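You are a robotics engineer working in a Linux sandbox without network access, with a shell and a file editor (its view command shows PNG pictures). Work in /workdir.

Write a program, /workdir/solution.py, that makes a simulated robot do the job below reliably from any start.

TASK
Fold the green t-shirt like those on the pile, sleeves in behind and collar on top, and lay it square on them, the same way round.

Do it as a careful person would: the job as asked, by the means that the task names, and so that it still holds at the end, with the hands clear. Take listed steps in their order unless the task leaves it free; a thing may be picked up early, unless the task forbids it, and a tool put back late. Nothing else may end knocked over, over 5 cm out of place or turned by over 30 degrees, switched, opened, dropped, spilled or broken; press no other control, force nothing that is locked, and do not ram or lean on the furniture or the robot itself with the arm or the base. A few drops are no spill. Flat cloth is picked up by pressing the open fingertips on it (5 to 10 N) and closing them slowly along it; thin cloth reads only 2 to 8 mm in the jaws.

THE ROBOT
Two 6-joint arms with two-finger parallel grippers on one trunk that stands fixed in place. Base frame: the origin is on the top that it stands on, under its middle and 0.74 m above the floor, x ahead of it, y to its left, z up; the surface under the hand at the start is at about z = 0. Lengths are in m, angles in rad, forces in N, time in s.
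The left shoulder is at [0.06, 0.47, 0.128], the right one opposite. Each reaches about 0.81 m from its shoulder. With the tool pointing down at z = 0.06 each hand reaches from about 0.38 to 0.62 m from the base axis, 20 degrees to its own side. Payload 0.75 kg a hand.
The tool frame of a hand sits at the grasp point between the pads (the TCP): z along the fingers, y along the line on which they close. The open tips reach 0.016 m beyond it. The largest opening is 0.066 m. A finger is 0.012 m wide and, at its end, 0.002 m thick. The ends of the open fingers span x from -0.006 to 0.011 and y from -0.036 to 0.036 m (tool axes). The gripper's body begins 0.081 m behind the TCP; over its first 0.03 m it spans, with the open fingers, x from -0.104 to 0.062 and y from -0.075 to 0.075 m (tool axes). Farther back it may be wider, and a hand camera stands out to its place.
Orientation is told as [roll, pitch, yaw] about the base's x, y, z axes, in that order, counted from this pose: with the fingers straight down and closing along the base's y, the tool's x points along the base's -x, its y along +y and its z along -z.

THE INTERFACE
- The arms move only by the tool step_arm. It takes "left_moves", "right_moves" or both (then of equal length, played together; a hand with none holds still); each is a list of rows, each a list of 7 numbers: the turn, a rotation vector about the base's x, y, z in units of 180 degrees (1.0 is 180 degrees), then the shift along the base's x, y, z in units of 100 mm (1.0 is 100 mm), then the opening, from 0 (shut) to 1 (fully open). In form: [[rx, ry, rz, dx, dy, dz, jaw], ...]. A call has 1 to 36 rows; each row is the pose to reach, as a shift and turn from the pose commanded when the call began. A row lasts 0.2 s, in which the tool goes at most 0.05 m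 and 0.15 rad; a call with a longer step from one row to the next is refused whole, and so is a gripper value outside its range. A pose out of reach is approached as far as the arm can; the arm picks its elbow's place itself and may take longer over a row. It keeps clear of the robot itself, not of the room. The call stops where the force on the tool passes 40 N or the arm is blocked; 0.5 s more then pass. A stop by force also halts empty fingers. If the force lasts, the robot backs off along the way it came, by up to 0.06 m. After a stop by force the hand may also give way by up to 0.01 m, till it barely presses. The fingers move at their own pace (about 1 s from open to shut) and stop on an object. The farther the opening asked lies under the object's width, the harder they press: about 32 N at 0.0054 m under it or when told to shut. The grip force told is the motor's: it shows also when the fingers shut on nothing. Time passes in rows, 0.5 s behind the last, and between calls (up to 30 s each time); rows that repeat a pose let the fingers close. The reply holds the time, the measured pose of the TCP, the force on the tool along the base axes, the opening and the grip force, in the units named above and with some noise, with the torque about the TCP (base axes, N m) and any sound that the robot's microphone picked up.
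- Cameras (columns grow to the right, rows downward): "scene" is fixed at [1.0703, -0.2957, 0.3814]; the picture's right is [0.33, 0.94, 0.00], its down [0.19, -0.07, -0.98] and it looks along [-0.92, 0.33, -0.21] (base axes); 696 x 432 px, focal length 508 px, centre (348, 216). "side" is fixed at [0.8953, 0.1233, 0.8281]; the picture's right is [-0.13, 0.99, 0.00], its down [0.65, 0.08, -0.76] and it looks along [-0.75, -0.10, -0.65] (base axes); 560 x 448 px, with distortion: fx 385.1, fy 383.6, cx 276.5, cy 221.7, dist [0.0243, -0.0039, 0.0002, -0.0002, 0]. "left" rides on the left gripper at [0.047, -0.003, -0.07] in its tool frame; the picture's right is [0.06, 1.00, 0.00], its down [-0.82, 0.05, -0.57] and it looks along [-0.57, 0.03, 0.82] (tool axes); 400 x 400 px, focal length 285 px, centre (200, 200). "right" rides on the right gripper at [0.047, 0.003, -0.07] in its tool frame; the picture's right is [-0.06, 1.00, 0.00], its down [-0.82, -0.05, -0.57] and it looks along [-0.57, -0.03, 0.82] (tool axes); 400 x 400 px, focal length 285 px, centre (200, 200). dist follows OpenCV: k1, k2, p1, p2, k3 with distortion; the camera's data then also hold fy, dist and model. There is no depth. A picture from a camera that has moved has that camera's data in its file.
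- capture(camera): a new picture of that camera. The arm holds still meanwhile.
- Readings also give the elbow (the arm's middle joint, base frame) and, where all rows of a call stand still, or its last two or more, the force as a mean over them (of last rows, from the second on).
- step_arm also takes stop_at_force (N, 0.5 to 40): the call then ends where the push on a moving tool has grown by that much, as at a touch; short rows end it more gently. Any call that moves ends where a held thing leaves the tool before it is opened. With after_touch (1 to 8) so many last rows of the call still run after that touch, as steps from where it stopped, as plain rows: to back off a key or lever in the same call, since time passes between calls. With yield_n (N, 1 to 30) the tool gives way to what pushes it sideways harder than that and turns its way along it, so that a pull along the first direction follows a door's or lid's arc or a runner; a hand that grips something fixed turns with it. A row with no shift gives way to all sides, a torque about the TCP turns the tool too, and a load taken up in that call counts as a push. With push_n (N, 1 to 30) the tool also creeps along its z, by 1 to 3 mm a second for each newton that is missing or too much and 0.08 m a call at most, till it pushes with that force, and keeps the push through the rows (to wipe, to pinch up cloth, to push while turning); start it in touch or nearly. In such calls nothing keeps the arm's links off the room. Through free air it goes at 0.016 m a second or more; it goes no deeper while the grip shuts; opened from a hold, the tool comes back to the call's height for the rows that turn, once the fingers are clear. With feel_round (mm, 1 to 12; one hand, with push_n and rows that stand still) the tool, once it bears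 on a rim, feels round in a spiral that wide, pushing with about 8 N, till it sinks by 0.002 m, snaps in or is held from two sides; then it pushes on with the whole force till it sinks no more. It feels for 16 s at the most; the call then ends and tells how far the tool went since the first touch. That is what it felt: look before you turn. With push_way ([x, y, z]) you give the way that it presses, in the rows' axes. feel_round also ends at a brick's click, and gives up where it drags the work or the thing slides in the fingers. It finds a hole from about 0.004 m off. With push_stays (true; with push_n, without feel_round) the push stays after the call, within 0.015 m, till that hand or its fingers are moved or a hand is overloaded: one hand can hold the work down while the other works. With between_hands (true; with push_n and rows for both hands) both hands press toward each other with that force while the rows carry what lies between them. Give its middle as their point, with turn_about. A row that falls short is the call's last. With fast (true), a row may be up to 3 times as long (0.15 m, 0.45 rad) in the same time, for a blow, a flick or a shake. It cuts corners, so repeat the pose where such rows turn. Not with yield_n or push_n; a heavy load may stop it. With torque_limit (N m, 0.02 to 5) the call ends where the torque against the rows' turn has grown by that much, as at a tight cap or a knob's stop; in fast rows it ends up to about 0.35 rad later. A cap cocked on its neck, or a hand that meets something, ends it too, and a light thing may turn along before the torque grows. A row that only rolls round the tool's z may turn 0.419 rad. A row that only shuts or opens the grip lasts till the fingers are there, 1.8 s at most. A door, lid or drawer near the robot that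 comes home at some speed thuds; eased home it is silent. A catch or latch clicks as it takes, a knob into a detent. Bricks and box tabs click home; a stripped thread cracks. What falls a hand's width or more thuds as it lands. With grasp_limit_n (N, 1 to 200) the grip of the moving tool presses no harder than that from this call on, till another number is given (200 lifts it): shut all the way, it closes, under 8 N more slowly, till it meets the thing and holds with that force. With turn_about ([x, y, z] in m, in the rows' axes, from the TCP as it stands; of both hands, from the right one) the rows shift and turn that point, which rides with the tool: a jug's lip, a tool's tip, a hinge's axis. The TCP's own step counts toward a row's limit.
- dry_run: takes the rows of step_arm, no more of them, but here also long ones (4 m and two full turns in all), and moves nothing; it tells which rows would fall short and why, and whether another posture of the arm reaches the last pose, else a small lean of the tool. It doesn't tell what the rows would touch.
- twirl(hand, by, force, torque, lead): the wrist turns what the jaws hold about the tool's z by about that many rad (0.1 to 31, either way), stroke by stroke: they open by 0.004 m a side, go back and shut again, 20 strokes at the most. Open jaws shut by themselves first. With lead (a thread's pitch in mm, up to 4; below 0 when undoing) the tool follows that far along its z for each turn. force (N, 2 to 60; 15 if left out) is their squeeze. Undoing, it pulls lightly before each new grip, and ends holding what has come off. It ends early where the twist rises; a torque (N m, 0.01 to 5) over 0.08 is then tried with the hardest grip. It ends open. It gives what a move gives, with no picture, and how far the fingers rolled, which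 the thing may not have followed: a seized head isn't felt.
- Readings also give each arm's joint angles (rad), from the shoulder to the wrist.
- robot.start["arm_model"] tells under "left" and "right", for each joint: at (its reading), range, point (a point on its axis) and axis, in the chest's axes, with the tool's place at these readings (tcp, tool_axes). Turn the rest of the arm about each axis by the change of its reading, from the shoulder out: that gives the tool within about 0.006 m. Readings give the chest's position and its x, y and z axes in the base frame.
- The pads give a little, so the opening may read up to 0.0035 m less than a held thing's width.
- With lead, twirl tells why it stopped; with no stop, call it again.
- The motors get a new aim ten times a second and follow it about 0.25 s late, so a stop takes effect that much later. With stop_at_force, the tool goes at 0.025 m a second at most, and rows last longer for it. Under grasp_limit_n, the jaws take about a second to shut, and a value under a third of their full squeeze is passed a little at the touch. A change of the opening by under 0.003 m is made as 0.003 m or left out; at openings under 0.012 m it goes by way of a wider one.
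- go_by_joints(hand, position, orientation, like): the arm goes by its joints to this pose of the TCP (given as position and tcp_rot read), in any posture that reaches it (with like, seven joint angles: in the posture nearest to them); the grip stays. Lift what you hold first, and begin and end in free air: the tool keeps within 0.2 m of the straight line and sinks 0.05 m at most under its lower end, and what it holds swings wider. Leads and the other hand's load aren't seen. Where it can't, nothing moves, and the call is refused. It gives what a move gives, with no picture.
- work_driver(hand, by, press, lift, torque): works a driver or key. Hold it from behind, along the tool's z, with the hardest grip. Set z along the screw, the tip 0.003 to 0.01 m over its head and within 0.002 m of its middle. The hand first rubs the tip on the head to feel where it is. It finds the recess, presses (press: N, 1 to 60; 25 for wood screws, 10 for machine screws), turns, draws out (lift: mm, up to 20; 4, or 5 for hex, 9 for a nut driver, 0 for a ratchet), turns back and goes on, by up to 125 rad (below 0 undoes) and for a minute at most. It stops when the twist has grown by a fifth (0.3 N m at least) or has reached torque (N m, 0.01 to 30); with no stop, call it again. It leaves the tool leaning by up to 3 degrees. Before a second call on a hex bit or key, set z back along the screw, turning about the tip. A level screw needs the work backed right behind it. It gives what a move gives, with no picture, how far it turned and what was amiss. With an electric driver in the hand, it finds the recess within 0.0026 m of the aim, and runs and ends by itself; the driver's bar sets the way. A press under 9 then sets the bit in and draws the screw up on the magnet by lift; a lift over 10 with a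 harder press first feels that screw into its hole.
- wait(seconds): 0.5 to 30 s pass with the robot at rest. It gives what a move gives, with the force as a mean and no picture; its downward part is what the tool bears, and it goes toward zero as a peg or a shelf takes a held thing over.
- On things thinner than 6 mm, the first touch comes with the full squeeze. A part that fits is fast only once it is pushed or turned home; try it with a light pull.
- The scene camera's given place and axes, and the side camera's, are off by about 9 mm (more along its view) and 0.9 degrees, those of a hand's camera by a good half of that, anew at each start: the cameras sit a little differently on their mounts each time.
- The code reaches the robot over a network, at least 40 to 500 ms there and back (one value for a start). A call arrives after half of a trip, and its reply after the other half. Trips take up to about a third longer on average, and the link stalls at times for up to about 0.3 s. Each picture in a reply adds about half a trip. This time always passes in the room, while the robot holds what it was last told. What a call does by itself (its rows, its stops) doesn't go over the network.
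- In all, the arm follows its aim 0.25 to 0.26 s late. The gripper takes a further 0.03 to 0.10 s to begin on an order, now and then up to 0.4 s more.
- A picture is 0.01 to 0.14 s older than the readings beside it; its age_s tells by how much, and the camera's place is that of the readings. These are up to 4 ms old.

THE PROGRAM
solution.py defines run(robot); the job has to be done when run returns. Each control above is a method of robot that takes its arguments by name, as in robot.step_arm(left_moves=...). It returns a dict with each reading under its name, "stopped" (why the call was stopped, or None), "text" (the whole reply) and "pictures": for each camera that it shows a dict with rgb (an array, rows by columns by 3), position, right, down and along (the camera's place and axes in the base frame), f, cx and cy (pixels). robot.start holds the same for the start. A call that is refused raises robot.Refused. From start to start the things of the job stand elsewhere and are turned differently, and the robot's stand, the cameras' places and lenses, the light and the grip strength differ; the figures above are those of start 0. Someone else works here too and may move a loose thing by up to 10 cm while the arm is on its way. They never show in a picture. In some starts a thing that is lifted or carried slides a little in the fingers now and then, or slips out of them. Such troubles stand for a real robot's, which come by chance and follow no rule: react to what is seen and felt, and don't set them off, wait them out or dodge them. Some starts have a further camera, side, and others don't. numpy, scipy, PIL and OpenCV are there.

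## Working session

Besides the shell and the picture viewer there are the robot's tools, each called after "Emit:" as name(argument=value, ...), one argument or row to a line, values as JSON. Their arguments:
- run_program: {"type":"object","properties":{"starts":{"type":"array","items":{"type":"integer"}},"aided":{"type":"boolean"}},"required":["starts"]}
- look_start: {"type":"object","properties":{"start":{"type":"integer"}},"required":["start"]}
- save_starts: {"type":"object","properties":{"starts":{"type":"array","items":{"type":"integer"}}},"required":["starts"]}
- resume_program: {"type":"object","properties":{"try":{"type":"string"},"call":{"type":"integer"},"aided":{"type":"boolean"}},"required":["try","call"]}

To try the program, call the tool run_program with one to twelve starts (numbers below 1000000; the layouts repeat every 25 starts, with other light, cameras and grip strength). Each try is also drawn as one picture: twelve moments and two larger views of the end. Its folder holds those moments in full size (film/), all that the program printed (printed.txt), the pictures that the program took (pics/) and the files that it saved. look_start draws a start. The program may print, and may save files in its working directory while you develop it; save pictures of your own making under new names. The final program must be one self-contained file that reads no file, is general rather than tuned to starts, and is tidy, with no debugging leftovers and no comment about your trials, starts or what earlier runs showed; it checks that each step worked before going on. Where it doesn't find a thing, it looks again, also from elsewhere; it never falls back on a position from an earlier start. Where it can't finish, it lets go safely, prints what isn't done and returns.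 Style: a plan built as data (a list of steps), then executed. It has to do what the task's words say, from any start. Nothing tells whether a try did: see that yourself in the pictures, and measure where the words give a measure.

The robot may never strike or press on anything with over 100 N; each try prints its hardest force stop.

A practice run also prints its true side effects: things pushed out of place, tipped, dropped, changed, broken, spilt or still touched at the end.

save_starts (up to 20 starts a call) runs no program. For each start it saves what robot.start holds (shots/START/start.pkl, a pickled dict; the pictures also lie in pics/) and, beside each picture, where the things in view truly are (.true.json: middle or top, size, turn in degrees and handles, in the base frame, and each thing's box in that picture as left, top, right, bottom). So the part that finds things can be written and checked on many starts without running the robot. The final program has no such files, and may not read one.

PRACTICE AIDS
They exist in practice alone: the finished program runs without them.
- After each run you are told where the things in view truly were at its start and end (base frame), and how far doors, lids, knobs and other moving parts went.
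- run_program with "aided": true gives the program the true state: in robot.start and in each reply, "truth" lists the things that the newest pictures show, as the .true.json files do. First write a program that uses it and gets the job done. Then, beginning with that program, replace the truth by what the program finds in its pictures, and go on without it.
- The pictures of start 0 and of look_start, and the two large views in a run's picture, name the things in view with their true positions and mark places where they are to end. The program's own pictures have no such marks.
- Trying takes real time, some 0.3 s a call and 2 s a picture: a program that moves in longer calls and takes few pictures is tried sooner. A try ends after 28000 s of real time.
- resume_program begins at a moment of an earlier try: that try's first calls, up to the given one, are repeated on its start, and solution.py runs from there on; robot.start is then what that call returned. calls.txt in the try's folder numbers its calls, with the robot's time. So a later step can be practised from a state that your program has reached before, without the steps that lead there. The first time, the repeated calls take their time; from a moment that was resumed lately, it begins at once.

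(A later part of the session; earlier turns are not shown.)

```bash
cd /workdir && cat src/a_kin.py src/b_cam.py src/c_rig.py src/d_setup.py
```

```text
"""Fold the green t-shirt like those on the pile, and lay it square on them.

The arms are calibrated from their own cameras. The crumpled shirt is shaken out and laid flat, face up; its lower
half is folded behind, and then its sides with the sleeves. The pile is slid between the arms, where both hands reach
over it, the shirt is laid on it, and the pile is slid back. PLAN, near the end, lists these steps. Each one sees or
feels whether it has worked, and names the step to go back to if it has not.
"""

import heapq
import itertools
import math
import re
from collections import namedtuple

import cv2
import numpy as np
from scipy import ndimage
from scipy.interpolate import interp1d
from scipy.optimize import least_squares
from scipy.spatial.transform import Rotation

# ---------------------------------------------------------------- kinematics

HANDS = ("left", "right")
SIDE = {"left": 1.0, "right": -1.0}
SHOULDER = {h: np.array([0.06, 0.47 * SIDE[h], 0.128]) for h in HANDS}
JOINT_SIGNS = {"left": np.array([-1, 1, 1, -1, 1, -1]), "right": np.ones(6)}
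UPPER_ARM, ELBOW_SET, FOREARM, WRIST_TO_TCP = 0.3059, 0.1974, 0.3, 0.2
JOINT_LOW = np.array([-3.0, -1.75, 0.2, -2.9, 0.25, -2.97])
JOINT_HIGH = np.array([3.0, 1.19, 2.9, 2.9, 2.15, 2.97])
FINGERS_DOWN = np.diag([-1.0, 1.0, -1.0])
CAMERA_IN_TOOL, CAMERA_TILT = np.array([0.047, 0.0, -0.07]), 0.609
TIP, MAX_GAP, STRETCHED = 0.016, 0.066, 0.596


class Trouble(Exception):
    """A step did not work out."""


class Miss(Trouble):
    """A pinch caught nothing; the cloth still lies as it did."""


def turn(vector):
    return Rotation.from_rotvec(vector).as_matrix()


def turn_of(matrix):
    return Rotation.from_matrix(matrix).as_rotvec()


def rot_y(a):
    c, s = math.cos(a), math.sin(a)
    return np.array([[c, 0, s], [0, 1, 0], [-s, 0, c]])


def rot_z(a):
    c, s = math.cos(a), math.sin(a)
    return np.array([[c, -s, 0], [s, c, 0], [0, 0, 1]])


def wrap(a):
    return (a + math.pi) % (2 * math.pi) - math.pi


def norm(v):
    return float(np.linalg.norm(v))


def unit(v):
    return np.asarray(v, float) / max(norm(v), 1e-9)


def heading(v):
    return math.atan2(v[1], v[0])


def towards(a):
    return np.array([math.cos(a), math.sin(a)])


def left_of(v):
    return np.array([-v[1], v[0]])


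def axes_2d(angle):
    """Rows: the way of this heading, and the way to its left."""
    return np.array([towards(angle), left_of(towards(angle))])


def at(xy, z):
    return np.array([xy[0], xy[1], z])


def forward(hand, q):
    """Tool position and axes at these joint angles."""
    waist = rot_z(q[0])
    forearm = waist @ rot_y(q[1] + q[2])
    axes = forearm @ rot_z(q[3]) @ rot_y(q[4]) @ rot_z(q[5])
    elbow = SHOULDER[hand] + UPPER_ARM * (waist @ rot_y(q[1] + ELBOW_SET))[:, 2]
    return elbow + FOREARM * forearm[:, 2] + WRIST_TO_TCP * axes[:, 2], axes


def inverse(hand, position, axes):
    """Joint angles for a tool pose; the arm is taken as stretched where the pose is too far."""
    w = position - WRIST_TO_TCP * axes[:, 2] - SHOULDER[hand]
    d = np.clip(norm(w), 0.05, UPPER_ARM + FOREARM - 1e-6)
    lean = math.atan2(norm(w[:2]), w[2])
    upper = lean - math.acos((UPPER_ARM ** 2 + d * d - FOREARM ** 2) / (2 * UPPER_ARM * d))
    fore = lean + math.acos((FOREARM ** 2 + d * d - UPPER_ARM ** 2) / (2 * FOREARM * d))
    m = (rot_z(heading(w)) @ rot_y(fore)).T @ axes
    return np.array([heading(w), upper - ELBOW_SET, fore - upper + ELBOW_SET, math.atan2(m[1, 2], m[0, 2]),
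                     math.acos(np.clip(m[2, 2], -1, 1)), math.atan2(m[2, 1], -m[2, 0])])


def within_limits(q):
    return bool(np.all(q > JOINT_LOW) and np.all(q < JOINT_HIGH)) and q[2] > 0.55


def outward(hand, position):
    return heading(position[:2] - SHOULDER[hand][:2])


# A pose is one vector: the TCP's place, the lean of the fingers (the way that they point off
# the plumb line, in rad), the yaw (at 0 the jaws close along y) and the opening in m.
Z, LEAN, YAW, GAP = 2, slice(3, 5), 5, 6


def axes_of(pose):
    return turn([pose[4], -pose[3], 0.0]) @ rot_z(pose[YAW]) @ FINGERS_DOWN


def pose_of(hand, position, axes, gap):
    lean = unit(axes[:2, 2]) * math.acos(np.clip(-axes[2, 2], -1, 1))
    yaw = heading((turn([-lean[1], lean[0], 0.0]) @ axes @ FINGERS_DOWN)[:, 0])
    out = outward(hand, position)
    return np.r_[position, lean, out + wrap(yaw - out), gap]


def changed(pose, xy=None, z=None, gap=None):
    pose = pose.copy()
    for index, value in ((slice(0, 2), xy), (Z, z), (GAP, gap)):
        if value is not None:
            pose[index] = value
    return pose


def reachable(hand, pose):
    clear_of_base = norm(pose[:2] - SHOULDER[hand][:2]) > 0.19
    return clear_of_base and within_limits(inverse(hand, pose[:3], axes_of(pose)))


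def fitted(hand, pose):
    """The pose, with the fingers leaning away from the shoulder as much more as it takes to get there;
    where no lean is enough, it is drawn in toward the shoulder. The yaw is kept within the wrist's range."""
    pose = pose.copy()
    leans = pose[LEAN] + np.arange(0.0, 1.7, 0.01)[:, None] * towards(outward(hand, pose))
    angles = np.linalg.norm(leans, axis=1, keepdims=True)
    fingers = np.hstack([leans * np.sinc(angles / math.pi), -np.cos(angles)])
    for _ in range(60):
        wrists = pose[:3] - WRIST_TO_TCP * fingers - SHOULDER[hand]
        far, level = np.linalg.norm(wrists, axis=1), np.linalg.norm(wrists[:, :2], axis=1)
        fore = np.arctan2(level, wrists[:, 2]) + np.arccos(
            np.clip((FOREARM ** 2 + far ** 2 - UPPER_ARM ** 2) / (2 * FOREARM * far), -1, 1))
        bend = np.arccos(np.clip(np.sin(fore) * (wrists[:, :2] * fingers[:, :2]).sum(1) / level
                                 + np.cos(fore) * fingers[:, 2], -1, 1))
        good = (far < STRETCHED) & (bend < JOINT_HIGH[4])
        if good.any():
            pose[LEAN] = leans[good.argmax()]
            break
        pose[:3] -= 0.005 * unit(pose[:3] - SHOULDER[hand])
    plain = np.r_[pose[:YAW], outward(hand, pose), 0.0]
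    middle = plain[YAW] + inverse(hand, pose[:3], axes_of(plain))[5]
    pose[YAW] = np.clip(pose[YAW], middle - JOINT_HIGH[5], middle + JOINT_HIGH[5])
    return pose


def fingertips(tip, lean, yaw, gap=0.0):
    """The pose that has the middle between the fingertips at `tip`."""
    pose = np.r_[tip, lean, yaw, gap]
    pose[:3] -= TIP * axes_of(pose)[:, 2]
    return pose


def tip_of(pose):
    return pose[:3] + TIP * axes_of(pose)[:, 2]


def nearest_yaw(yaw, near):
    """The jaws look the same after half a turn."""
    return yaw + math.pi * round((near - yaw) / math.pi)


def looking(hand, camera, target, roll, tilt=CAMERA_TILT):
    """A pose that aims the hand's camera from there at the target, with the wrist near that roll; or None.
    A larger tilt puts the target lower in the picture, where the fingers are farther apart."""
    along = unit(at(target, 0.0) - camera)
    s, c = math.sin(tilt), math.cos(tilt)
    options = []
    for angle in np.radians(np.arange(0, 360, 6)):
        down = at(towards(angle), 0.0)
        down = unit(down - along * (along @ down))
        z, x = c * along - s * down, -s * along - c * down
        axes = np.column_stack([x, np.cross(z, x), z])
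        position = camera - axes @ CAMERA_IN_TOOL
        q = inverse(hand, position, axes)
        pose = pose_of(hand, position, axes, MAX_GAP)
        if within_limits(q) and abs(q[3]) < 1.4 and (pose[YAW] - outward(hand, position)) * q[5] < 1.0:
            options.append((abs(q[5] - roll), pose))
    return min(options, key=lambda option: option[0])[1] if options else None


# ------------------------------------------------- hand cameras, calibration

# How far an arm may be off: six joint zeros, then the camera mount's turn and shift.
ERROR_SCALE = np.array([0.02, 0.008, 0.008, 0.06, 0.025, 0.05, 0.008, 0.008, 0.008, 0.004, 0.004, 0.004])
# What the open fingers hide in a hand camera's picture, as shares of its size.
FINGER_OUTLINES = ([(0, 0.4), (0.27, 0.325), (0.3, 0.42), (0.13, 1), (0, 1)],
                   [(1, 0.4), (0.7, 0.32), (0.68, 0.42), (0.87, 1), (1, 1)])
# The bare top in a picture without a colour cast: logarithms of red over green, blue over green and brightness.
PLAIN_TOP = np.array([0.12, -0.25, 5.1])


class View:
    """A hand camera's picture and where it was taken from."""

    def __init__(self, hand, picture, joints):
        self.hand, self.joints, self.rgb = hand, joints, np.asarray(picture["rgb"])
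        self.focal, self.centre = picture["f"], np.array([picture["cx"], picture["cy"]]) - 0.5
        tool, tool_axes = forward(hand, joints)
        self.mount = tool_axes.T @ (np.asarray(picture["position"]) - tool)
        self.mount_axes = tool_axes.T @ np.column_stack([picture[k] for k in ("right", "down", "along")])
        self.clear = np.full(self.rgb.shape[:2], 255, np.uint8)
        for outline in FINGER_OUTLINES:
            cv2.fillPoly(self.clear, [np.int32(np.array(outline) * self.clear.shape[::-1])], 0)
        self.top = PLAIN_TOP
        self.correct(np.zeros(12))

    def correct(self, error):
        tool, tool_axes = forward(self.hand, self.joints + error[:6])
        self.position = tool + tool_axes @ (self.mount + error[9:])
        self.axes = tool_axes @ turn(error[6:9]) @ self.mount_axes
        return self

    def project(self, points):
        local = (points - self.position) @ self.axes
        depth = local[..., 2:]
        return np.where(depth > 0.02, self.centre + self.focal * local[..., :2] / np.maximum(depth, 0.02), -99.0)

    def rays(self, pixels):
        """Directions of these pixels in the camera's own axes."""
        d = np.column_stack([(pixels - self.centre) / self.focal, np.ones(len(pixels))])
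        return d / np.linalg.norm(d, axis=1, keepdims=True)


class Grid:
    """A raster on a level plane, seen from above: x grows to the right, y with the row."""

    def __init__(self, low, high, cell):
        self.low, self.cell = np.array(low, float), cell
        self.xy = np.stack(np.meshgrid(np.arange(low[0], high[0], cell), np.arange(low[1], high[1], cell)), -1)
        self.shape = self.xy.shape[:2]

    def points(self, z):
        return np.dstack([self.xy, np.full(self.shape, z)])

    def metres(self, pixels):
        return self.low + np.asarray(pixels, float) * self.cell

    def warp(self, view, z):
        """The picture laid on the plane at height z, and where it shows anything of it."""
        uv = view.project(self.points(z)).astype(np.float32)
        return (cv2.remap(view.rgb, uv, None, cv2.INTER_LINEAR, borderMode=cv2.BORDER_REPLICATE),
                cv2.remap(view.clear, uv, None, cv2.INTER_NEAREST) > 0)


def landmarks(view, grid, z=0.03):
    """Upright SIFT features of the picture as seen from above: places, rays and descriptors."""
    rgb, seen = grid.warp(view, z)
    seen &= np.linalg.norm(grid.points(z) - view.position, axis=-1) < 0.85
    grey = np.uint8(255 * (cv2.cvtColor(rgb, cv2.COLOR_RGB2GRAY) / 255) ** 0.7)
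    grey = cv2.GaussianBlur(grey, (0, 0), 1.0)
    sift = cv2.SIFT_create(nfeatures=900, contrastThreshold=0.018)
    found = sift.detect(grey, cv2.erode(np.uint8(seen), np.ones((9, 9), np.uint8)))
    found = list({(round(k.pt[0]), round(k.pt[1])): k for k in found if k.size > 3.5}.values())
    if len(found) < 6:
        return None
    for k in found:
        k.angle = 0
    found, described = sift.compute(grey, found)
    xy = grid.metres([k.pt for k in found])
    rays = view.rays(view.project(np.column_stack([xy, np.full(len(xy), z)])))
    return xy, rays, np.sqrt(described / (described.sum(1, keepdims=True) + 1e-6))


def pair_up(first, second):
    """Rays to the features that two pictures share."""
    (xy1, rays1, words1), (xy2, rays2, words2) = first, second
    cost = np.sqrt(np.maximum(0, 2 - 2 * words1 @ words2.T))
    cost[np.linalg.norm(xy1[:, None] - xy2[None], axis=-1) > 0.17] = 2
    best, own = cost.argmin(1), np.arange(len(xy1))
    two = np.partition(cost, 1, axis=1)
    good = (two[:, 0] < 0.75 * two[:, 1]) & (two[:, 0] < 0.42) & (cost.argmin(0)[best] == own)
    a, b = own[good], best[good]
    if len(a) >= 6:
        affine, agree = cv2.estimateAffine2D(xy1[a] * 1000, xy2[b] * 1000, ransacReprojThreshold=9)
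        if affine is not None and agree.sum() >= 6:
            return np.hstack([rays1[a], rays2[b]])[agree[:, 0] > 0]
    return np.zeros((0, 6))


def calibrate(views):
    """Each arm's errors, from making the rays to shared features meet; also how many rays do meet per arm."""
    grid = Grid((-0.15, -0.72), (0.8, 0.72), 0.0014)
    marks = [landmarks(view, grid) for view in views]
    pairs = [(i, j, *rays) for i, j in itertools.combinations(range(len(views)), 2)
             if marks[i] and marks[j] for rays in pair_up(marks[i], marks[j])]
    if len(pairs) < 30:
        return {hand: np.zeros(12) for hand in HANDS}, 0
    pairs = np.array(pairs)
    first, second = pairs[:, 0].astype(int), pairs[:, 1].astype(int)

    def errors(x):
        return dict(zip(HANDS, x.reshape(2, 12) * ERROR_SCALE))

    def misses(x):
        error = errors(x)
        axes = np.array([view.correct(error[view.hand]).axes for view in views])
        places = np.array([view.position for view in views])
        a = np.einsum("nij,nj->ni", axes[first], pairs[:, 2:5])
        b = np.einsum("nij,nj->ni", axes[second], pairs[:, 5:8])
        base = places[second] - places[first]
        scale = np.sqrt((np.cross(base, a) ** 2).sum(1) + (np.cross(base, b) ** 2).sum(1)) + 1e-6
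        return (base * np.cross(a, b)).sum(1) / scale * views[0].focal

    def softened(x, pixels):
        miss = misses(x)
        return np.r_[np.sign(miss) * pixels * np.sqrt(np.log1p((miss / pixels) ** 2)), 2.0 * x]

    x = np.zeros(24)
    for pixels in (8.0, 3.0, 1.0):
        x = least_squares(softened, x, args=(pixels,), ftol=1e-4, max_nfev=30).x
    met = np.abs(misses(x)) < 1.5
    hands = np.array([view.hand for view in views])
    return errors(x), min(int((met & ((hands[first] == h) | (hands[second] == h))).sum()) for h in HANDS)


# -------------------------------------------------------------------- motion

QUICK, BRISK, STEADY, GENTLE, SLOW = 0.12, 0.07, 0.04, 0.025, 0.015


class Rig:
    """Both arms, driven in true (calibrated) poses."""

    def __init__(self, robot):
        self.robot, self.reading = robot, robot.start
        self.error = {hand: np.zeros(12) for hand in HANDS}
        self.top = dict.fromkeys(HANDS, PLAIN_TOP)
        self.touches, self.aim = {hand: [0.0] for hand in HANDS}, {}  # touches: heights at which it felt the top
        for hand in HANDS:
            gap = self.gap(hand)
            self.aim[hand] = pose_of(hand, *self.read(hand), gap if gap > 0.015 else 0.0)

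    def read(self, hand):
        """The tool's place and axes as the motors tell them."""
        return (np.array(self.reading[hand + "_position"], float),
                Rotation.from_euler("xyz", self.reading[hand + "_tcp_rot"]).as_matrix() @ FINGERS_DOWN)

    def joints(self, hand):
        return np.delete(np.array(self.reading[hand + "_joint angles"], float), 2) * JOINT_SIGNS[hand]

    def gap(self, hand):
        return self.reading[hand + "_finger_gap"]

    def shifted(self, hand, position, axes, sign):
        """A read pose turned into the true one (sign 1), or the other way (sign -1)."""
        q = inverse(hand, position, axes)
        (p0, r0), (p1, r1) = forward(hand, q), forward(hand, q + sign * self.error[hand][:6])
        return position + p1 - p0, r1 @ r0.T @ axes

    def order(self, hand, pose):
        return self.shifted(hand, pose[:3], axes_of(pose), -1)

    def where(self, hand):
        """The pose that the hand has truly got to."""
        return pose_of(hand, *self.shifted(hand, *self.read(hand), 1), self.aim[hand][GAP])

    def set_error(self, error):
        orders = {hand: self.order(hand, self.aim[hand]) for hand in HANDS}
        self.error = error
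        for hand in HANDS:
            self.aim[hand] = pose_of(hand, *self.shifted(hand, *orders[hand], 1), self.aim[hand][GAP])

    def play(self, rows, loaded=False, **options):
        """Run through these poses, one to a row; returns the number of the row that ended the call early, or 0."""
        for first in range(0, len(next(iter(rows.values()))), 36):
            moves = {}
            for hand, poses in rows.items():
                origin, origin_axes = self.order(hand, self.aim[hand])
                moves[hand + "_moves"] = []
                for pose in poses[first:first + 36]:
                    position, axes = self.order(hand, pose)
                    row = np.r_[turn_of(axes @ origin_axes.T) / math.pi, (position - origin) * 10,
                                np.clip(pose[GAP] / MAX_GAP, 0, 1)]
                    moves[hand + "_moves"].append(row.tolist())
            self.reading = self.robot.step_arm(**moves, **options)
            ended = self.reading["stopped"] or next((key for key in self.reading if " hand " in key), None)
            number = int(next(iter(re.findall(r"row (\d+)", ended)), 1)) if ended else 36
            for hand, poses in rows.items():
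                self.aim[hand] = poses[first:first + number][-1].copy()
                if ended or "push_n" in options:
                    self.aim[hand] = self.where(hand)
            if ended:
                return first + number
        if not loaded:
            for hand in rows:
                self.aim[hand][:GAP] += 0.4 * np.clip(self.where(hand) - self.aim[hand], -0.03, 0.03)[:GAP]
        return 0

    def rows(self, tracks, pace):
        """Cut the legs between poses into rows that the joints can follow, with both hands in step."""
        rows, last = [], np.array([self.aim[hand] for hand in tracks])
        for goals, step in zip(zip(*tracks.values()), itertools.cycle(np.atleast_1d(pace))):
            end = np.array(list(map(fitted, tracks, goals)))
            poses = np.array([last] + [list(map(fitted, tracks, pair)) for pair in np.linspace(last, end, 17)[1:]])
            joints = [[inverse(hand, pose[:3], axes_of(pose)) for hand, pose in zip(tracks, pair)] for pair in poses]
            spans = np.diff(poses, axis=0)
            efforts = np.max([np.linalg.norm(spans[..., :3], axis=-1),
                              (np.linalg.norm(spans[..., LEAN], axis=-1) + np.abs(spans[..., YAW])) / 3,
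                              np.abs(wrap(np.diff(joints, axis=0))).max(-1) / (3.0 + 0.06 / step)], axis=(0, 2))
            done = np.r_[0.0, np.cumsum(efforts + 1e-9)]
            rows += list(interp1d(done, poses, axis=0)(np.linspace(0, done[-1], 1 + math.ceil(done[-1] / step))[1:]))
            last = end
        return dict(zip(tracks, np.swapaxes(rows, 0, 1)))

    def move(self, tracks, pace=STEADY, loaded=False):
        """Go through each hand's poses in straight legs; pace is one length of row, or one for each leg.
        Where an arm falls short, or its own haste reads as a force, the rest is done slowly."""
        for _ in range(4):
            fast, rows = np.max(pace) > STEADY + 0.006, self.rows(tracks, pace)
            ended = self.play(rows, loaded, **({"fast": True} if fast else {}))
            stopped = self.reading["stopped"]
            if stopped and not (fast and "force" in stopped):
                raise Trouble(stopped)
            tracks, pace = {hand: [*poses[ended:], poses[-1]] for hand, poses in rows.items()}, STEADY
            if not ended or all(norm(poses[0][:3] - self.aim[hand][:3]) < 0.012 and len(poses) == 1
                                for hand, poses in tracks.items()):
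                return
        raise Trouble("an arm could not get where it had to go")

    def look(self, hand):
        picture = self.robot.capture(camera=hand)["pictures"][hand]
        return self.adjusted(View(hand, picture, self.joints(hand)))

    def adjusted(self, view):
        """The view with what is known by now about its arm and its camera."""
        view.top = self.top[view.hand]
        return view.correct(self.error[view.hand])


# Calibration views for the left hand (the right one mirrors them): camera, aim on the table, wrist roll.
INNER_VIEWS = [((0.30, 0.14, 0.55), (0.30, -0.05), -2.8), ((0.42, 0.15, 0.40), (0.28, 0.05), -1.9),
               ((0.22, 0.12, 0.42), (0.22, 0.0), -1.0), ((0.24, 0.16, 0.36), (0.38, 0.0), 0.0),
               ((0.36, 0.20, 0.45), (0.36, 0.12), 1.0), ((0.28, 0.10, 0.38), (0.15, 0.02), 1.9),
               ((0.42, 0.18, 0.52), (0.36, 0.05), 2.8)]
OUTER_VIEWS = [((0.36, 0.42, 0.52), (0.36, 0.36), -2.6), ((0.45, 0.40, 0.38), (0.40, 0.45), -1.5),
               ((0.30, 0.48, 0.36), (0.42, 0.38), -0.5), ((0.30, 0.36, 0.36), (0.42, 0.42), 0.5),
               ((0.42, 0.50, 0.40), (0.34, 0.30), 1.5), ((0.40, 0.36, 0.50), (0.42, 0.42), 2.4),
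               ((0.30, 0.40, 0.55), (0.25, 0.15), 2.8)]


def view_pose(hand, camera, target, roll):
    s = SIDE[hand]
    return looking(hand, np.array(camera) * [1, s, 1], np.array(target) * [1, s], roll * s)


def home(hand, gap=MAX_GAP):
    return np.array([0.33, 0.44 * SIDE[hand], 0.28, 0.0, 0.0, 0.0, gap])


def tour(rig):
    rig.move({hand: [home(hand)] for hand in HANDS}, 0.09)
    stops = list(zip(INNER_VIEWS, OUTER_VIEWS[::-1]))
    stops += [(outer, inner) for inner, outer in stops[::-1]]
    views = []
    for stop in stops:
        poses = {hand: view_pose(hand, *spot) for hand, spot in zip(HANDS, stop)}
        rig.move({hand: [poses[hand]] * 3 for hand in HANDS}, 0.09)
        views += [rig.look(hand) for hand in HANDS]
    return views
```

```bash
cd /workdir && cat src/e_see.py src/f_hands.py
```

```text
# ---------------------------------------------------------- seeing the cloth

TABLE_GRID = Grid((-0.05, -0.72), (0.84, 0.72), 0.002)
GREEN, YELLOW, ORANGE, BARE, ANY = range(5)
PILE_HEIGHT, PILE_HALF = 0.042, np.array([0.1145, 0.0945])
FOLDED_RIM = 0.016  # how high the outline of the folded shirt is over what it lies on
# The flat shirt: hem to collar, and half of the body's and of the collar's width.
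SHIRT_LENGTH, BODY_HALF, COLLAR_HALF = 0.42, 0.152, 0.047


def tones(rgb):
    """Logarithms of red over green and blue over green, and of the brightness."""
    logs = np.log(cv2.GaussianBlur(rgb.astype(np.float32), (0, 0), 0.8) + 4)
    return logs[..., 0] - logs[..., 1], logs[..., 2] - logs[..., 1], logs[..., 1]


def top_tones(views):
    """The tones of the bare top as one camera shows them: it fills most of the brighter parts of its pictures."""
    shown = [np.stack(tones(view.rgb), -1)[view.clear > 0][::16] for view in views]
    return np.median([np.median(t[t[:, 2] > np.percentile(t[:, 2], 30)], axis=0) for t in shown], axis=0)


def sort_colours(view):
    """Masks of the green cloth, the yellow print, the pile's orange and the bare top in a hand camera's picture."""
    red, blue, light = tones(view.rgb)
    bare = (np.abs(red - view.top[0]) < 0.14) & (np.abs(blue - view.top[1]) < 0.17) & (light > view.top[2] - 0.9)
    table = [np.median(t[bare]) for t in (red, blue, light)] if bare.sum() > 2000 else view.top
    margin = np.interp(light, (4.8, 5.45), (0.27, 0.13))  # colours pale in bright light
    red, blue, light = red - table[0], blue - table[1], light - table[2]
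    green = (red < -margin) & (blue + 0.55 * red < 0.08) & (light > -2.6)
    yellow = (blue < -0.45) & (red > -0.15) & (red < 0.3) & (light > -1.2)
    orange = ~yellow & (red > 0.19) & (blue < -0.12) & (light > -2.0)
    return green, yellow, orange, ~green & ~yellow & ~orange & (light > -1.05), np.ones_like(green)


def votes(views, z):
    """For each colour and each cell of the level z, how many pictures show the cell in that colour."""
    counts = np.zeros((5, *TABLE_GRID.shape))
    for view in views:
        uv = view.project(TABLE_GRID.points(z)).astype(np.float32)
        for count, mask in zip(counts, sort_colours(view)):
            count += cv2.remap(np.float32(mask & (view.clear > 0)), uv, None, cv2.INTER_LINEAR) > 0.5
    return counts


def disc(radius):
    return cv2.getStructuringElement(cv2.MORPH_ELLIPSE, (2 * radius + 1, 2 * radius + 1))


def patch(mask, weight):
    """The connected part of the mask that holds the most weight, without its holes."""
    mask = cv2.morphologyEx(np.uint8(mask), cv2.MORPH_CLOSE, disc(2))
    labels, count = ndimage.label(cv2.morphologyEx(mask, cv2.MORPH_OPEN, disc(1)))
    weights = np.bincount(labels.ravel(), weight.ravel(), count + 1)[1:]
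    return ndimage.binary_fill_holes(labels == 1 + weights.argmax()) if count and weights.max() > 0 else labels < 0


class Footprint:
    """Cloth of these colours with its outline on the level z, put together from several pictures."""

    def __init__(self, views, z=0.006, colours=(GREEN,)):
        counts, grid = votes(views, z), TABLE_GRID
        own = counts[list(colours)].sum(0)
        mask = patch(2 * (own + counts[YELLOW]) > counts[:ANY].sum(0), own > 0)
        self.views, self.points, self.emblem = views, grid.xy[mask], grid.xy[mask & (counts[YELLOW] > own)]
        self.area, self.emblem_area = len(self.points) * grid.cell ** 2, len(self.emblem) * grid.cell ** 2
        self.found = self.area > 0.004
        hidden = grid.xy[(cv2.dilate(np.uint8(mask), disc(2)) > 0) & (counts[ANY] == 0)]
        self.whole = self.found and len(hidden) < 20
        if self.found:
            self.centre, self.unseen = self.points.mean(0), hidden[len(hidden) // 2] if len(hidden) else None
            contour = max(cv2.findContours(np.uint8(mask), cv2.RETR_EXTERNAL, cv2.CHAIN_APPROX_NONE)[0], key=len)
            self.outline = grid.metres(contour[:, 0])

    def tip(self, scores):
        """The best-scoring point of the outline, and the way from it into the cloth."""
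        point = self.outline[np.argmax(scores)]
        return point, unit(self.points[np.linalg.norm(self.points - point, axis=1) < 0.05].mean(0) - point)

    def hem(self, depth=0.12, rough=0.0, spread=180):
        """The end that looks most like the lower edge of a flat body, within so many degrees of a rough heading: its
        two corners, the way from it up the body, and the share by which the cloth there differs from a rectangle."""
        points, cell, width = self.points[::3], 3 * TABLE_GRID.cell ** 2, 2 * BODY_HALF
        options = []
        for angle in rough + np.radians(np.arange(-spread, spread, 2)):
            u, v = axes_2d(angle) @ points.T
            end = np.sort(u)[round(0.01 * width / cell)] - 0.01
            band = u < end + depth
            middle = np.median(v[band])
            inside = (band & (u > end) & (np.abs(v - middle) < BODY_HALF)).sum()
            options.append((1 + (band.sum() - 2 * inside) * cell / (width * depth), angle, end, middle))
        misfit, angle, end, middle = min(options)
        u, v = axes_2d(angle) @ self.outline.T
        corners = [self.outline[np.argmax(side * v - u + (np.hypot(u - end, v - middle - side * BODY_HALF) < 0.08))]
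                   for side in (1, -1)]
        return corners, towards(angle), misfit

    def collar(self, up, middle):
        """The middle between the collar's two points at the end that `up` leads to, looked for near the line
        through `middle`."""
        u, v = axes_2d(heading(up)) @ (self.outline - middle).T
        across = np.arange(-0.13, 0.13, 0.001)
        top = ndimage.gaussian_filter1d([u[np.abs(v - a) < 0.002].max(initial=u.min()) for a in across], 1.5)
        tries = np.arange(-0.05, 0.05, 0.001)[:, None]
        outer, points, inner = (np.interp(tries + share * COLLAR_HALF * np.array([1, -1]), across, top)
                                for share in (1.45, 0.95, 0.4))
        dips = np.minimum(points - inner, 0.012).sum(1) + 0.5 * np.minimum(points - outer, 0.008).sum(1)
        best = np.argmax(ndimage.gaussian_filter1d(dips, 2.0) + 0.2 * points.min(1))
        return middle + points[best].mean() * up + tries[best] * left_of(up)

    def box(self, rough):
        """The rectangle that holds nearly all of the cloth: its place (x, y, a heading near the rough one),
        half its length and width, and how far any cloth sticks out of it."""
        boxes = []
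        for angle in rough + np.radians(np.arange(-35, 35, 0.5)):
            low, high = np.percentile(self.points[::3] @ axes_2d(angle).T, (1.5, 98.5), axis=0)
            boxes.append((np.r_[(low + high) / 2 @ axes_2d(angle), angle], (high - low) / 2 / 0.97))
        place, half = min(boxes, key=lambda box: box[1].prod())
        return place, half, (np.abs(within(place, self.outline)) - half).max()


def within(place, points):
    """The points in the axes of a place (x, y, heading)."""
    return (points - place[:2]) @ axes_2d(place[2]).T


class Layout:
    """The axes of the shirt as it lies flat: from the middle of its collar, u points up the body and v across."""

    def __init__(self, shirt, collar, hem):
        self.shirt, self.collar, self.hem = shirt, collar, hem
        self.length, self.up = norm(collar - hem), unit(collar - hem)
        self.place, self.across = np.r_[collar, heading(self.up)], left_of(self.up)
        self.u, self.v = within(self.place, shirt.outline).T

    def point(self, u, v):
        return self.collar + u * self.up + v * self.across

    def print_spot(self):
        return within(self.place, self.shirt.emblem.mean(0))

    def hand(self, side):
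        """The hand on the side where v has this sign."""
        return "left" if side * self.across[1] > 0 else "right"

    def edge(self, side, u, band=0.01):
        """How far out the cloth reaches on one side, about the level u."""
        return (side * self.v[np.abs(self.u - u) < band]).max(initial=0.0)

    def top(self, v):
        return self.u[np.abs(self.v - v) < 0.003].max(initial=-self.length)

    def bottom(self, v):
        return self.u[np.abs(self.v - v) < 0.003].min(initial=0.0)

    def lower_edge(self):
        """The slope of the lower edge's middle part, and how far that bends from a straight line."""
        across = (self.v.max() + self.v.min()) / 2 + np.linspace(-0.06, 0.06, 25)
        edge = np.array([self.bottom(v) for v in across])
        line = np.polyfit(across, edge, 1)
        return line[0], np.abs(edge - np.polyval(line, across)).max()

    def is_open(self):
        """Whether the whole body lies spread out, however the sleeves may lie."""
        edges = np.array([[self.edge(side, u) for side in (1, -1)] for u in (-0.23, -0.27, -0.32)])
        return (abs(self.length - SHIRT_LENGTH) < 0.055 and np.abs(edges - BODY_HALF).max() < 0.035
                and edges.sum(1).min() > 0.265 and min(self.edge(side, -0.12) for side in (1, -1)) > 0.125)


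def flat_layout(shirt):
    corners, up, _ = shirt.hem()
    hem = np.mean(corners, axis=0)
    return Layout(shirt, shirt.collar(up, hem), hem)


def half_layout(shirt, facing):
    """The axes of the shirt when it is folded in half, its collar roughly facing that way; the fold is its hem."""
    axes = axes_2d(heading(shirt.hem(0.04, heading(facing), 20)[1]))
    u, v = axes @ shirt.points.T
    end = np.percentile(u, 0.5)
    fold = np.array([end, np.percentile(v[u < end + 0.03], (0.3, 99.7)).mean()]) @ axes
    return Layout(shirt, shirt.collar(axes[0], fold), fold)


def parcel_layout(shirt, facing):
    """The axes of the folded shirt: through the print, and halfway between along its sides and square to its end."""
    def through_print(up):
        middle = place[:2] + (shirt.emblem.mean(0) - place[:2]) @ left_of(up) * left_of(up)
        return Layout(shirt, middle + half[0] * up, middle - half[0] * up)

    if shirt.emblem_area < 0.001:
        raise Trouble("the shirt's front is not on top")
    place, half, _ = shirt.box(heading(facing))
    slope = through_print(towards(place[2])).lower_edge()[0]
    return through_print(towards(place[2] - np.clip(slope / 2, -0.1, 0.1)))


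# ------------------------------------------------------ looking and pinching

CLOTH = 0.0035
SURVEY_VIEW = ((0.34, 0.18, 0.57), (0.35, 0.07), 2.9)
SEARCH_SPOTS = [(x, y * side) for x, y in ((0.35, 0.35), (0.55, 0.2), (0.2, 0.2), (0.5, 0.5)) for side in (1, -1)]


def other(hand):
    return HANDS[1 - HANDS.index(hand)]


def free_hands(rig):
    return [hand for hand in HANDS if rig.aim[hand][GAP] > 0]


def nearest(hands, xy):
    return min(hands, key=lambda hand: norm(xy - SHOULDER[hand][:2]))


def rise(rig, hands, z=0.13):
    """Take the hands that are near the table straight up, without haste."""
    low = [hand for hand in hands if rig.aim[hand][Z] < z - 0.02]
    if low:
        rig.move({hand: [changed(rig.aim[hand], z=z)] for hand in low})


def park(rig, *hands):
    """Take these hands out of the way, unless they hold the shirt."""
    away = [hand for hand in free_hands(rig) if hand in hands and norm(rig.aim[hand][:3] - home(hand)[:3]) > 0.05]
    if away:
        rise(rig, away)
        rig.move({h: [changed(rig.aim[h], z=max(rig.aim[h][Z], 0.25)), home(h)] for h in away}, QUICK)


def survey(rig):
    """A picture from each hand of the table between the arms."""
    rise(rig, HANDS)
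    rig.move({hand: [view_pose(hand, *SURVEY_VIEW)] * 2 for hand in HANDS}, QUICK)
    return [rig.look(hand) for hand in HANDS]


def overlook(rig, xy):
    """A picture of this place from above, or from as nearly above it as a free hand can get."""
    hand = nearest(free_hands(rig), xy)
    back = unit(SHOULDER[hand][:2] - xy)
    poses = (looking(hand, at(xy + pull * back, 0.53), xy, 2.8 * SIDE[hand], 0.8) for pull in np.arange(0, 0.6, 0.04))
    pose = next((pose for pose in poses if pose is not None), None)
    if pose is not None:
        if SIDE[hand] * (pose[1] - rig.aim[other(hand)][1]) < 0.3:
            park(rig, other(hand))
        rise(rig, [hand], 0.19)
        rig.move({hand: [pose] * 2}, QUICK)
    return rig.look(hand)


def search(rig, views, z, colours=(GREEN,)):
    """The footprint of cloth in these pictures; looks from other places too until all of it has been seen."""
    cloth = Footprint(views, z, colours)
    for spot in np.array(SEARCH_SPOTS):
        if cloth.whole:
            break
        spot = (cloth.centre + cloth.unseen) / 2 if cloth.found else spot
        cloth = Footprint(cloth.views + [overlook(rig, spot)], z, colours)
    if not cloth.found:
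        raise Trouble("cannot see the " + ("pile" if ORANGE in colours else "green shirt"))
    return cloth


def pinch_pose(hand, xy, closing, gap, z=0.0, to_turn=0.0):
    """Fingertips on the level z about xy, closing as nearly that way as they can, with room in the wrist to turn
    by so much afterwards; and a cost for the compromise."""
    out = outward(hand, xy)
    wanted = nearest_yaw(heading(closing) + math.pi / 2, out - to_turn / 2)
    options = [(math.inf, None)]
    for swing in (0.0, 0.2, -0.2, 0.4, -0.4, 0.6, -0.6, 0.9, -0.9, 1.2, -1.2):
        along = towards(nearest_yaw(wanted + swing, out))
        for lean in np.arange(0.0, 0.8, 0.05):
            pose = fingertips(at(xy, z), lean * along, wanted + swing, gap)
            if reachable(hand, pose) and reachable(hand, changed(pose, z=z + 0.05)):
                options.append((abs(swing) + 0.7 * lean, pose))
                break
    return min(options, key=lambda option: option[0])


def best_pinch(xy, closing, gap, z=0.0):
    """The hand that pinches best there, and its pose."""
    options = {hand: pinch_pose(hand, xy, closing, gap, z) for hand in HANDS}
    hand = min(HANDS, key=lambda h: options[h][0] + 0.3 * norm(xy - SHOULDER[h][:2]))
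    return hand, options[hand][1]


def mirror_twist(closing, crease):
    """How far a wrist must turn for its jaws to become their own mirror image about the crease."""
    return -wrap(2 * (heading(closing) - heading(crease)))


def jaw_line(pose):
    return towards(pose[YAW] + math.pi / 2)


def pinch(rig, poses):
    """Press the open fingertips on the cloth and close them slowly along it."""
    if any(pose is None for pose in poses.values()):
        raise Trouble("the cloth is out of reach")
    park(rig, *(hand for hand in HANDS if hand not in poses))
    rise(rig, poses)
    rig.move({h: [changed(p, p[:2] + (0.0, 0.07 * SIDE[h]), p[Z] + 0.15), changed(p, z=p[Z] + 0.06),
                  changed(p, z=p[Z] + 0.035)] for h, p in poses.items()}, (QUICK, STEADY, GENTLE))
    rig.move({h: [changed(p, z=p[Z] + 0.004)] for h, p in poses.items()}, SLOW, loaded=True)
    rig.play({h: [rig.aim[h]] * 4 + [changed(rig.aim[h], gap=0.0)] for h in poses}, push_n=7)
    for _ in range(2):
        if any(rig.gap(hand) > 0.02 for hand in poses):
            rig.play({h: [changed(rig.aim[h], gap=0.0)] for h in poses}, loaded=True)
    for hand, pose in poses.items():
        rig.aim[hand][GAP] = 0.0
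        if tip_of(pose)[Z] < PILE_HEIGHT / 2:
            rig.touches[hand].append(tip_of(rig.aim[hand])[Z] - CLOTH)
    if any(rig.gap(hand) < 0.001 for hand in poses):
        raise Miss("the fingers shut on nothing")


def let_go(rig, ways, gap=0.03):
    """Open these hands, and draw each one its way out of the cloth."""
    rig.play({hand: [changed(rig.aim[hand], gap=gap)] for hand in ways}, loaded=True)
    rig.move({h: [changed(rig.aim[h], rig.aim[h][:2] + way, rig.aim[h][Z] + 0.015, gap)] for h, way in ways.items()},
             GENTLE, loaded=True)


def release(rig):
    """Set down whatever the hands still hold, and lift them clear."""
    shut = [hand for hand in HANDS if rig.aim[hand][GAP] < 0.015]
    try:
        high = [hand for hand in shut if rig.gap(hand) > 0.001 and rig.aim[hand][Z] > 0.16]
        if high:
            rig.move({hand: [changed(rig.aim[hand], z=0.14)] for hand in high})
    finally:
        if shut:
            let_go(rig, {hand: np.zeros(2) for hand in shut}, 0.04)
        rise(rig, HANDS)


def upright(position, yaw):
    """A pose with shut fingers that point down."""
    return np.r_[position, 0.0, 0.0, yaw, 0.0]


class Bar:
    """Both hands holding the cloth, their fingertips moved like the ends of a level bar that comes to point along
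    `line` (from the right hand to the left one). Each wrist turns with the bar, and by its twist on top of that;
    each hand leans toward the other by its slant."""

    def __init__(self, rig, line, twists=(0.0, 0.0), slants=(0.0, 0.0)):
        self.rig, self.line = rig, line
        self.twists, self.slants = dict(zip(HANDS, twists)), dict(zip(HANDS, slants))
        self.yaws = {hand: rig.aim[hand][YAW] for hand in HANDS}
        left, right = self.ends()
        self.middle, self.width = (left + right) / 2, norm(left - right)
        self.spin = wrap(heading(line) - heading(left - right))

    def ends(self):
        return [tip_of(self.rig.where(hand))[:2] for hand in HANDS]

    def pose(self, hand, middle, z, share=1.0, lean=np.zeros(2)):
        way = SIDE[hand] * towards(heading(self.line) - (1 - share) * self.spin)
        tip, yaw = at(middle + self.width / 2 * way, z), self.yaws[hand] + share * (self.spin + self.twists[hand])
        return fingertips(tip, fitted(hand, fingertips(tip, lean - self.slants[hand] * way, yaw))[LEAN], yaw)

    def go(self, stops, pace, loaded=True):
        self.rig.move({hand: [self.pose(hand, *stop) for stop in stops] for hand in HANDS}, pace, loaded)

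    def hoist(self, middle, z):
        self.go([(self.middle, 0.065, 0.0), ((self.middle + middle) / 2, 0.025 + 0.6 * z, 0.5), (middle, z)],
                (STEADY, BRISK, BRISK), loaded=False)

    def tension(self):
        forces = np.subtract(self.rig.reading["right_force"], self.rig.reading["left_force"])
        return forces[:2] @ self.line / 2
```

```bash
cd /workdir && cat src/h_unfold.py
```

```text
# ----------------------------------------------------- laying the shirt flat

ALONG_X, ALONG_Y = np.eye(2)
BITE, HEM_HOLD, HEM_MISFIT, ROUNDS = 0.018, 0.288, 0.155, 18
TANGLED, WHOLE_PRINT = 0.066, 0.003  # areas
FRONT, UNKNOWN, BACK = 1, 0, -1
TRAIL_VIEW = ((0.22, 0.18, 0.45), (0.32, 0.0), 0.0)
# The two ways to lay the shirt down between the arms: the x of its hem, and the way up its body.
LAYS = ((0.145, ALONG_X), (0.59, -ALONG_X))
# Tracks of the fingertips. For shaking: x and height. For laying: distance from where the hem is to end, and height.
SHAKE_OUT = [(0.5, 0.51), (0.38, 0.41)] * 2 + [(0.63, 0.43)] * 2 + [(0.46, 0.285), (0.32, 0.145), (0.22, 0.02)]
TURN_OVER = [(0.05, 0.47)] * 2 + [(0.2, 0.315), (0.34, 0.185), (0.44, 0.285)]
LAY_DOWN = [(0.46, 0.47)] * 3 + [(0.29, 0.305), (0.14, 0.145), (0.04, 0.02), (0.0, 0.011)]


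def hoist_and_drag(rig, hand):
    """Shake the shirt from one hand and draw it over the table, so that its lowest point trails; returns the way."""
    start, end = np.array([0.175, -0.07 * SIDE[hand]]), np.array([0.495, 0.165 * SIDE[hand]])
    top, dip, middle, low = (upright(at(xy, z), rig.aim[hand][YAW]) for xy, z in (
        (start, 0.58), (start, 0.36), (0.6 * start + 0.4 * end, 0.5), (end, 0.18)))
    rig.move({hand: [changed(rig.aim[hand], z=0.15), top, dip, top, dip, top, top, middle, low]},
             [STEADY, BRISK] + [QUICK] * 4 + [STEADY] * 3)
    return unit(end - start)


def spread(job):
    """Stretch the shirt between both hands, shake it out and lay it down toward the robot."""
    bar, middle = Bar(job.rig, ALONG_Y), np.array([0.39, job.lane])
    bar.width = min(bar.width, 0.4)
    bar.hoist(middle, 0.49)
    while bar.width < 0.52 and bar.tension() < 4.5:
        bar.width += 0.025
        bar.go([(middle, 0.49)], STEADY)
    bar.width = norm(np.subtract(*bar.ends()))
    bar.go([(np.array([x, middle[1]]), z) for x, z in SHAKE_OUT], [QUICK] * 4 + [BRISK] * 2 + [0.045] * 3)


def spread_by_ends(job, shirt, scores, hoists, depth):
    """Hang the shirt from the best-scoring point of its outline and then from whatever hangs lowest, so many times
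    in all, which finds two ends of it; then spread it by them."""
    rig = job.rig
    point, inward = shirt.tip(scores - 3 * np.maximum(0, 0.17 - shirt.outline[:, 0]))
    for count in range(1, hoists + 3):
        hand, pose = best_pinch(point + (depth if count == 1 else BITE) * inward, inward, 0.048)
        pinch(rig, {hand: pose})
        way, free = hoist_and_drag(rig, hand), other(hand)
        rig.move({free: [view_pose(free, *TRAIL_VIEW)] * 2}, QUICK)
        trail = Footprint([rig.look(free)])
        if not trail.found:
            raise Trouble("lost sight of the shirt")
        point, inward = trail.tip(-trail.outline @ way)
        pose = pinch_pose(free, point + BITE * inward, inward, 0.045)[1]
        if count >= hoists and pose is not None and norm(point - rig.aim[hand][:2]) > 0.22:
            pinch(rig, {free: pose})
            return spread(job)
        release(rig)
    raise Trouble("found no two ends of the shirt")


def spread_again(job, shirt):
    """Spread the shirt by what hung lowest the last time and the point farthest from that."""
    lowest = shirt.tip(shirt.outline[:, 0])
    tips = [lowest, shirt.tip(np.linalg.norm(shirt.outline - lowest[0], axis=1))]
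    options = [(math.inf, None)]
    for pair in (tips, tips[::-1]):
        span = pair[0][0] - pair[1][0]
        spin = wrap(heading(ALONG_Y) - heading(span))
        costs, poses = zip(*(pinch_pose(hand, point + BITE * inward, inward, 0.045, to_turn=spin)
                             for hand, (point, inward) in zip(HANDS, pair)))
        if span[1] > -0.05 and norm(span) > 0.22:
            options.append((sum(costs) + abs(spin), poses))
    poses = min(options, key=lambda option: option[0])[1]
    if poses is None:
        raise Trouble("the ends of the shirt are out of reach")
    pinch(job.rig, dict(zip(HANDS, poses)))
    spread(job)


def hem_hold(corners, up, face):
    """The best way to take the hem's corners so that the shirt comes to lie face up: the poses, the lay, and whether
    that turns the shirt over; or None."""
    options = [(math.inf, None)]
    for pair, lay in itertools.product((corners, corners[::-1]), LAYS):
        span = pair[0] - pair[1]
        spin = wrap(heading(ALONG_Y) - heading(span))
        flips = bool(towards(heading(up) + spin) @ lay[1] < 0)
        ways = [unit(up - SIDE[hand] * unit(span)) for hand in HANDS]
        turns = [spin + flips * mirror_twist(way, span) for way in ways]
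        costs, poses = zip(*(pinch_pose(hand, corner + 0.016 * way, way, 0.04, to_turn=turn)
                             for hand, corner, way, turn in zip(HANDS, pair, ways, turns)))
        if span[1] > -0.08 and abs(spin) < 2.3 and norm(span) > 0.2 and flips == (face != FRONT):
            options.append((sum(costs) + 0.5 * abs(spin), (dict(zip(HANDS, poses)), lay, flips)))
    return min(options, key=lambda option: option[0])[1]


def lay_by_hem(job, poses, lay, flips):
    """Let the shirt hang from the corners of its hem, and lay it down collar first."""
    pinch(job.rig, poses)
    hem, up, hem_line = np.array([lay[0], job.lane]), lay[1], poses["left"][:2] - poses["right"][:2]
    bar = Bar(job.rig, ALONG_Y, [flips * mirror_twist(jaw_line(poses[hand]), hem_line) for hand in HANDS])
    bar.width = HEM_HOLD
    stops = [(hem + distance * up, z) for distance, z in (LAY_DOWN if flips else TURN_OVER + LAY_DOWN)]
    bar.hoist(hem + 0.25 * up, 0.47)
    bar.go(stops, [BRISK] + [STEADY] * (len(stops) - 1))
    let_go(job.rig, {hand: 0.025 * SIDE[hand] * ALONG_Y - 0.035 * up for hand in HANDS}, 0.04)


def face_of(layout):
    """Which side of the body is up. A print right at the far end from the hem is on a part that has flopped over."""
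    if layout.shirt.emblem_area < 0.0006:
        return BACK if layout.length > 0.33 else UNKNOWN
    return FRONT if layout.print_spot()[0] < -0.06 else BACK


def is_smooth(layout, lenience):
    """Whether all of the print shows, in its place under the collar: creases in the front would hide or shift it."""
    u, v = layout.print_spot()
    return (layout.shirt.emblem_area > WHOLE_PRINT * (1 - lenience / 2) and u < -0.136 * (1 - lenience / 6)
            and abs(v) < 0.022 * (1 + lenience))


def lay_flat(job):
    """Work the shirt open until it lies flat and face up between the arms."""
    spreads, lays, misses = 0, 0, min(job.setbacks, 1)
    for count in range(ROUNDS):
        job.check_time()
        shirt = job.shirt()
        layout, (corners, up, misfit) = flat_layout(shirt), shirt.hem()
        face_up = face_of(layout) == FRONT and layout.is_open() and abs(layout.up[0]) > 0.95
        if face_up and is_smooth(layout, count / ROUNDS):
            return
        hold = hem_hold(corners, up, face_of(layout))
        try:
            if hold and misfit < HEM_MISFIT and shirt.area > TANGLED and lays < 5:
                spreads, lays = 0, lays + (1 if not face_up and (layout.length > 0.33 or spreads) else 2)
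                lay_by_hem(job, *hold)
            elif spreads % 3 and shirt.area > TANGLED:
                spreads += 1
                spread_again(job, shirt)
            elif spreads:
                spreads = 1
                spread_by_ends(job, shirt, shirt.outline[:, 0], 1, BITE)
            else:
                spreads, lays = 1, 0
                heaped = shirt.area < TANGLED  # a heap's outline looks wider than it is
                reach = np.linalg.norm(shirt.outline - shirt.centre, axis=1)
                spread_by_ends(job, shirt, reach, 1 + heaped, BITE * (1 + heaped + min(misses, 2)))
            misses = 0
        except Trouble as trouble:
            spreads, misses = 0, misses + isinstance(trouble, Miss)
        release(job.rig)
    raise Trouble("could not get the shirt to lie flat")
```

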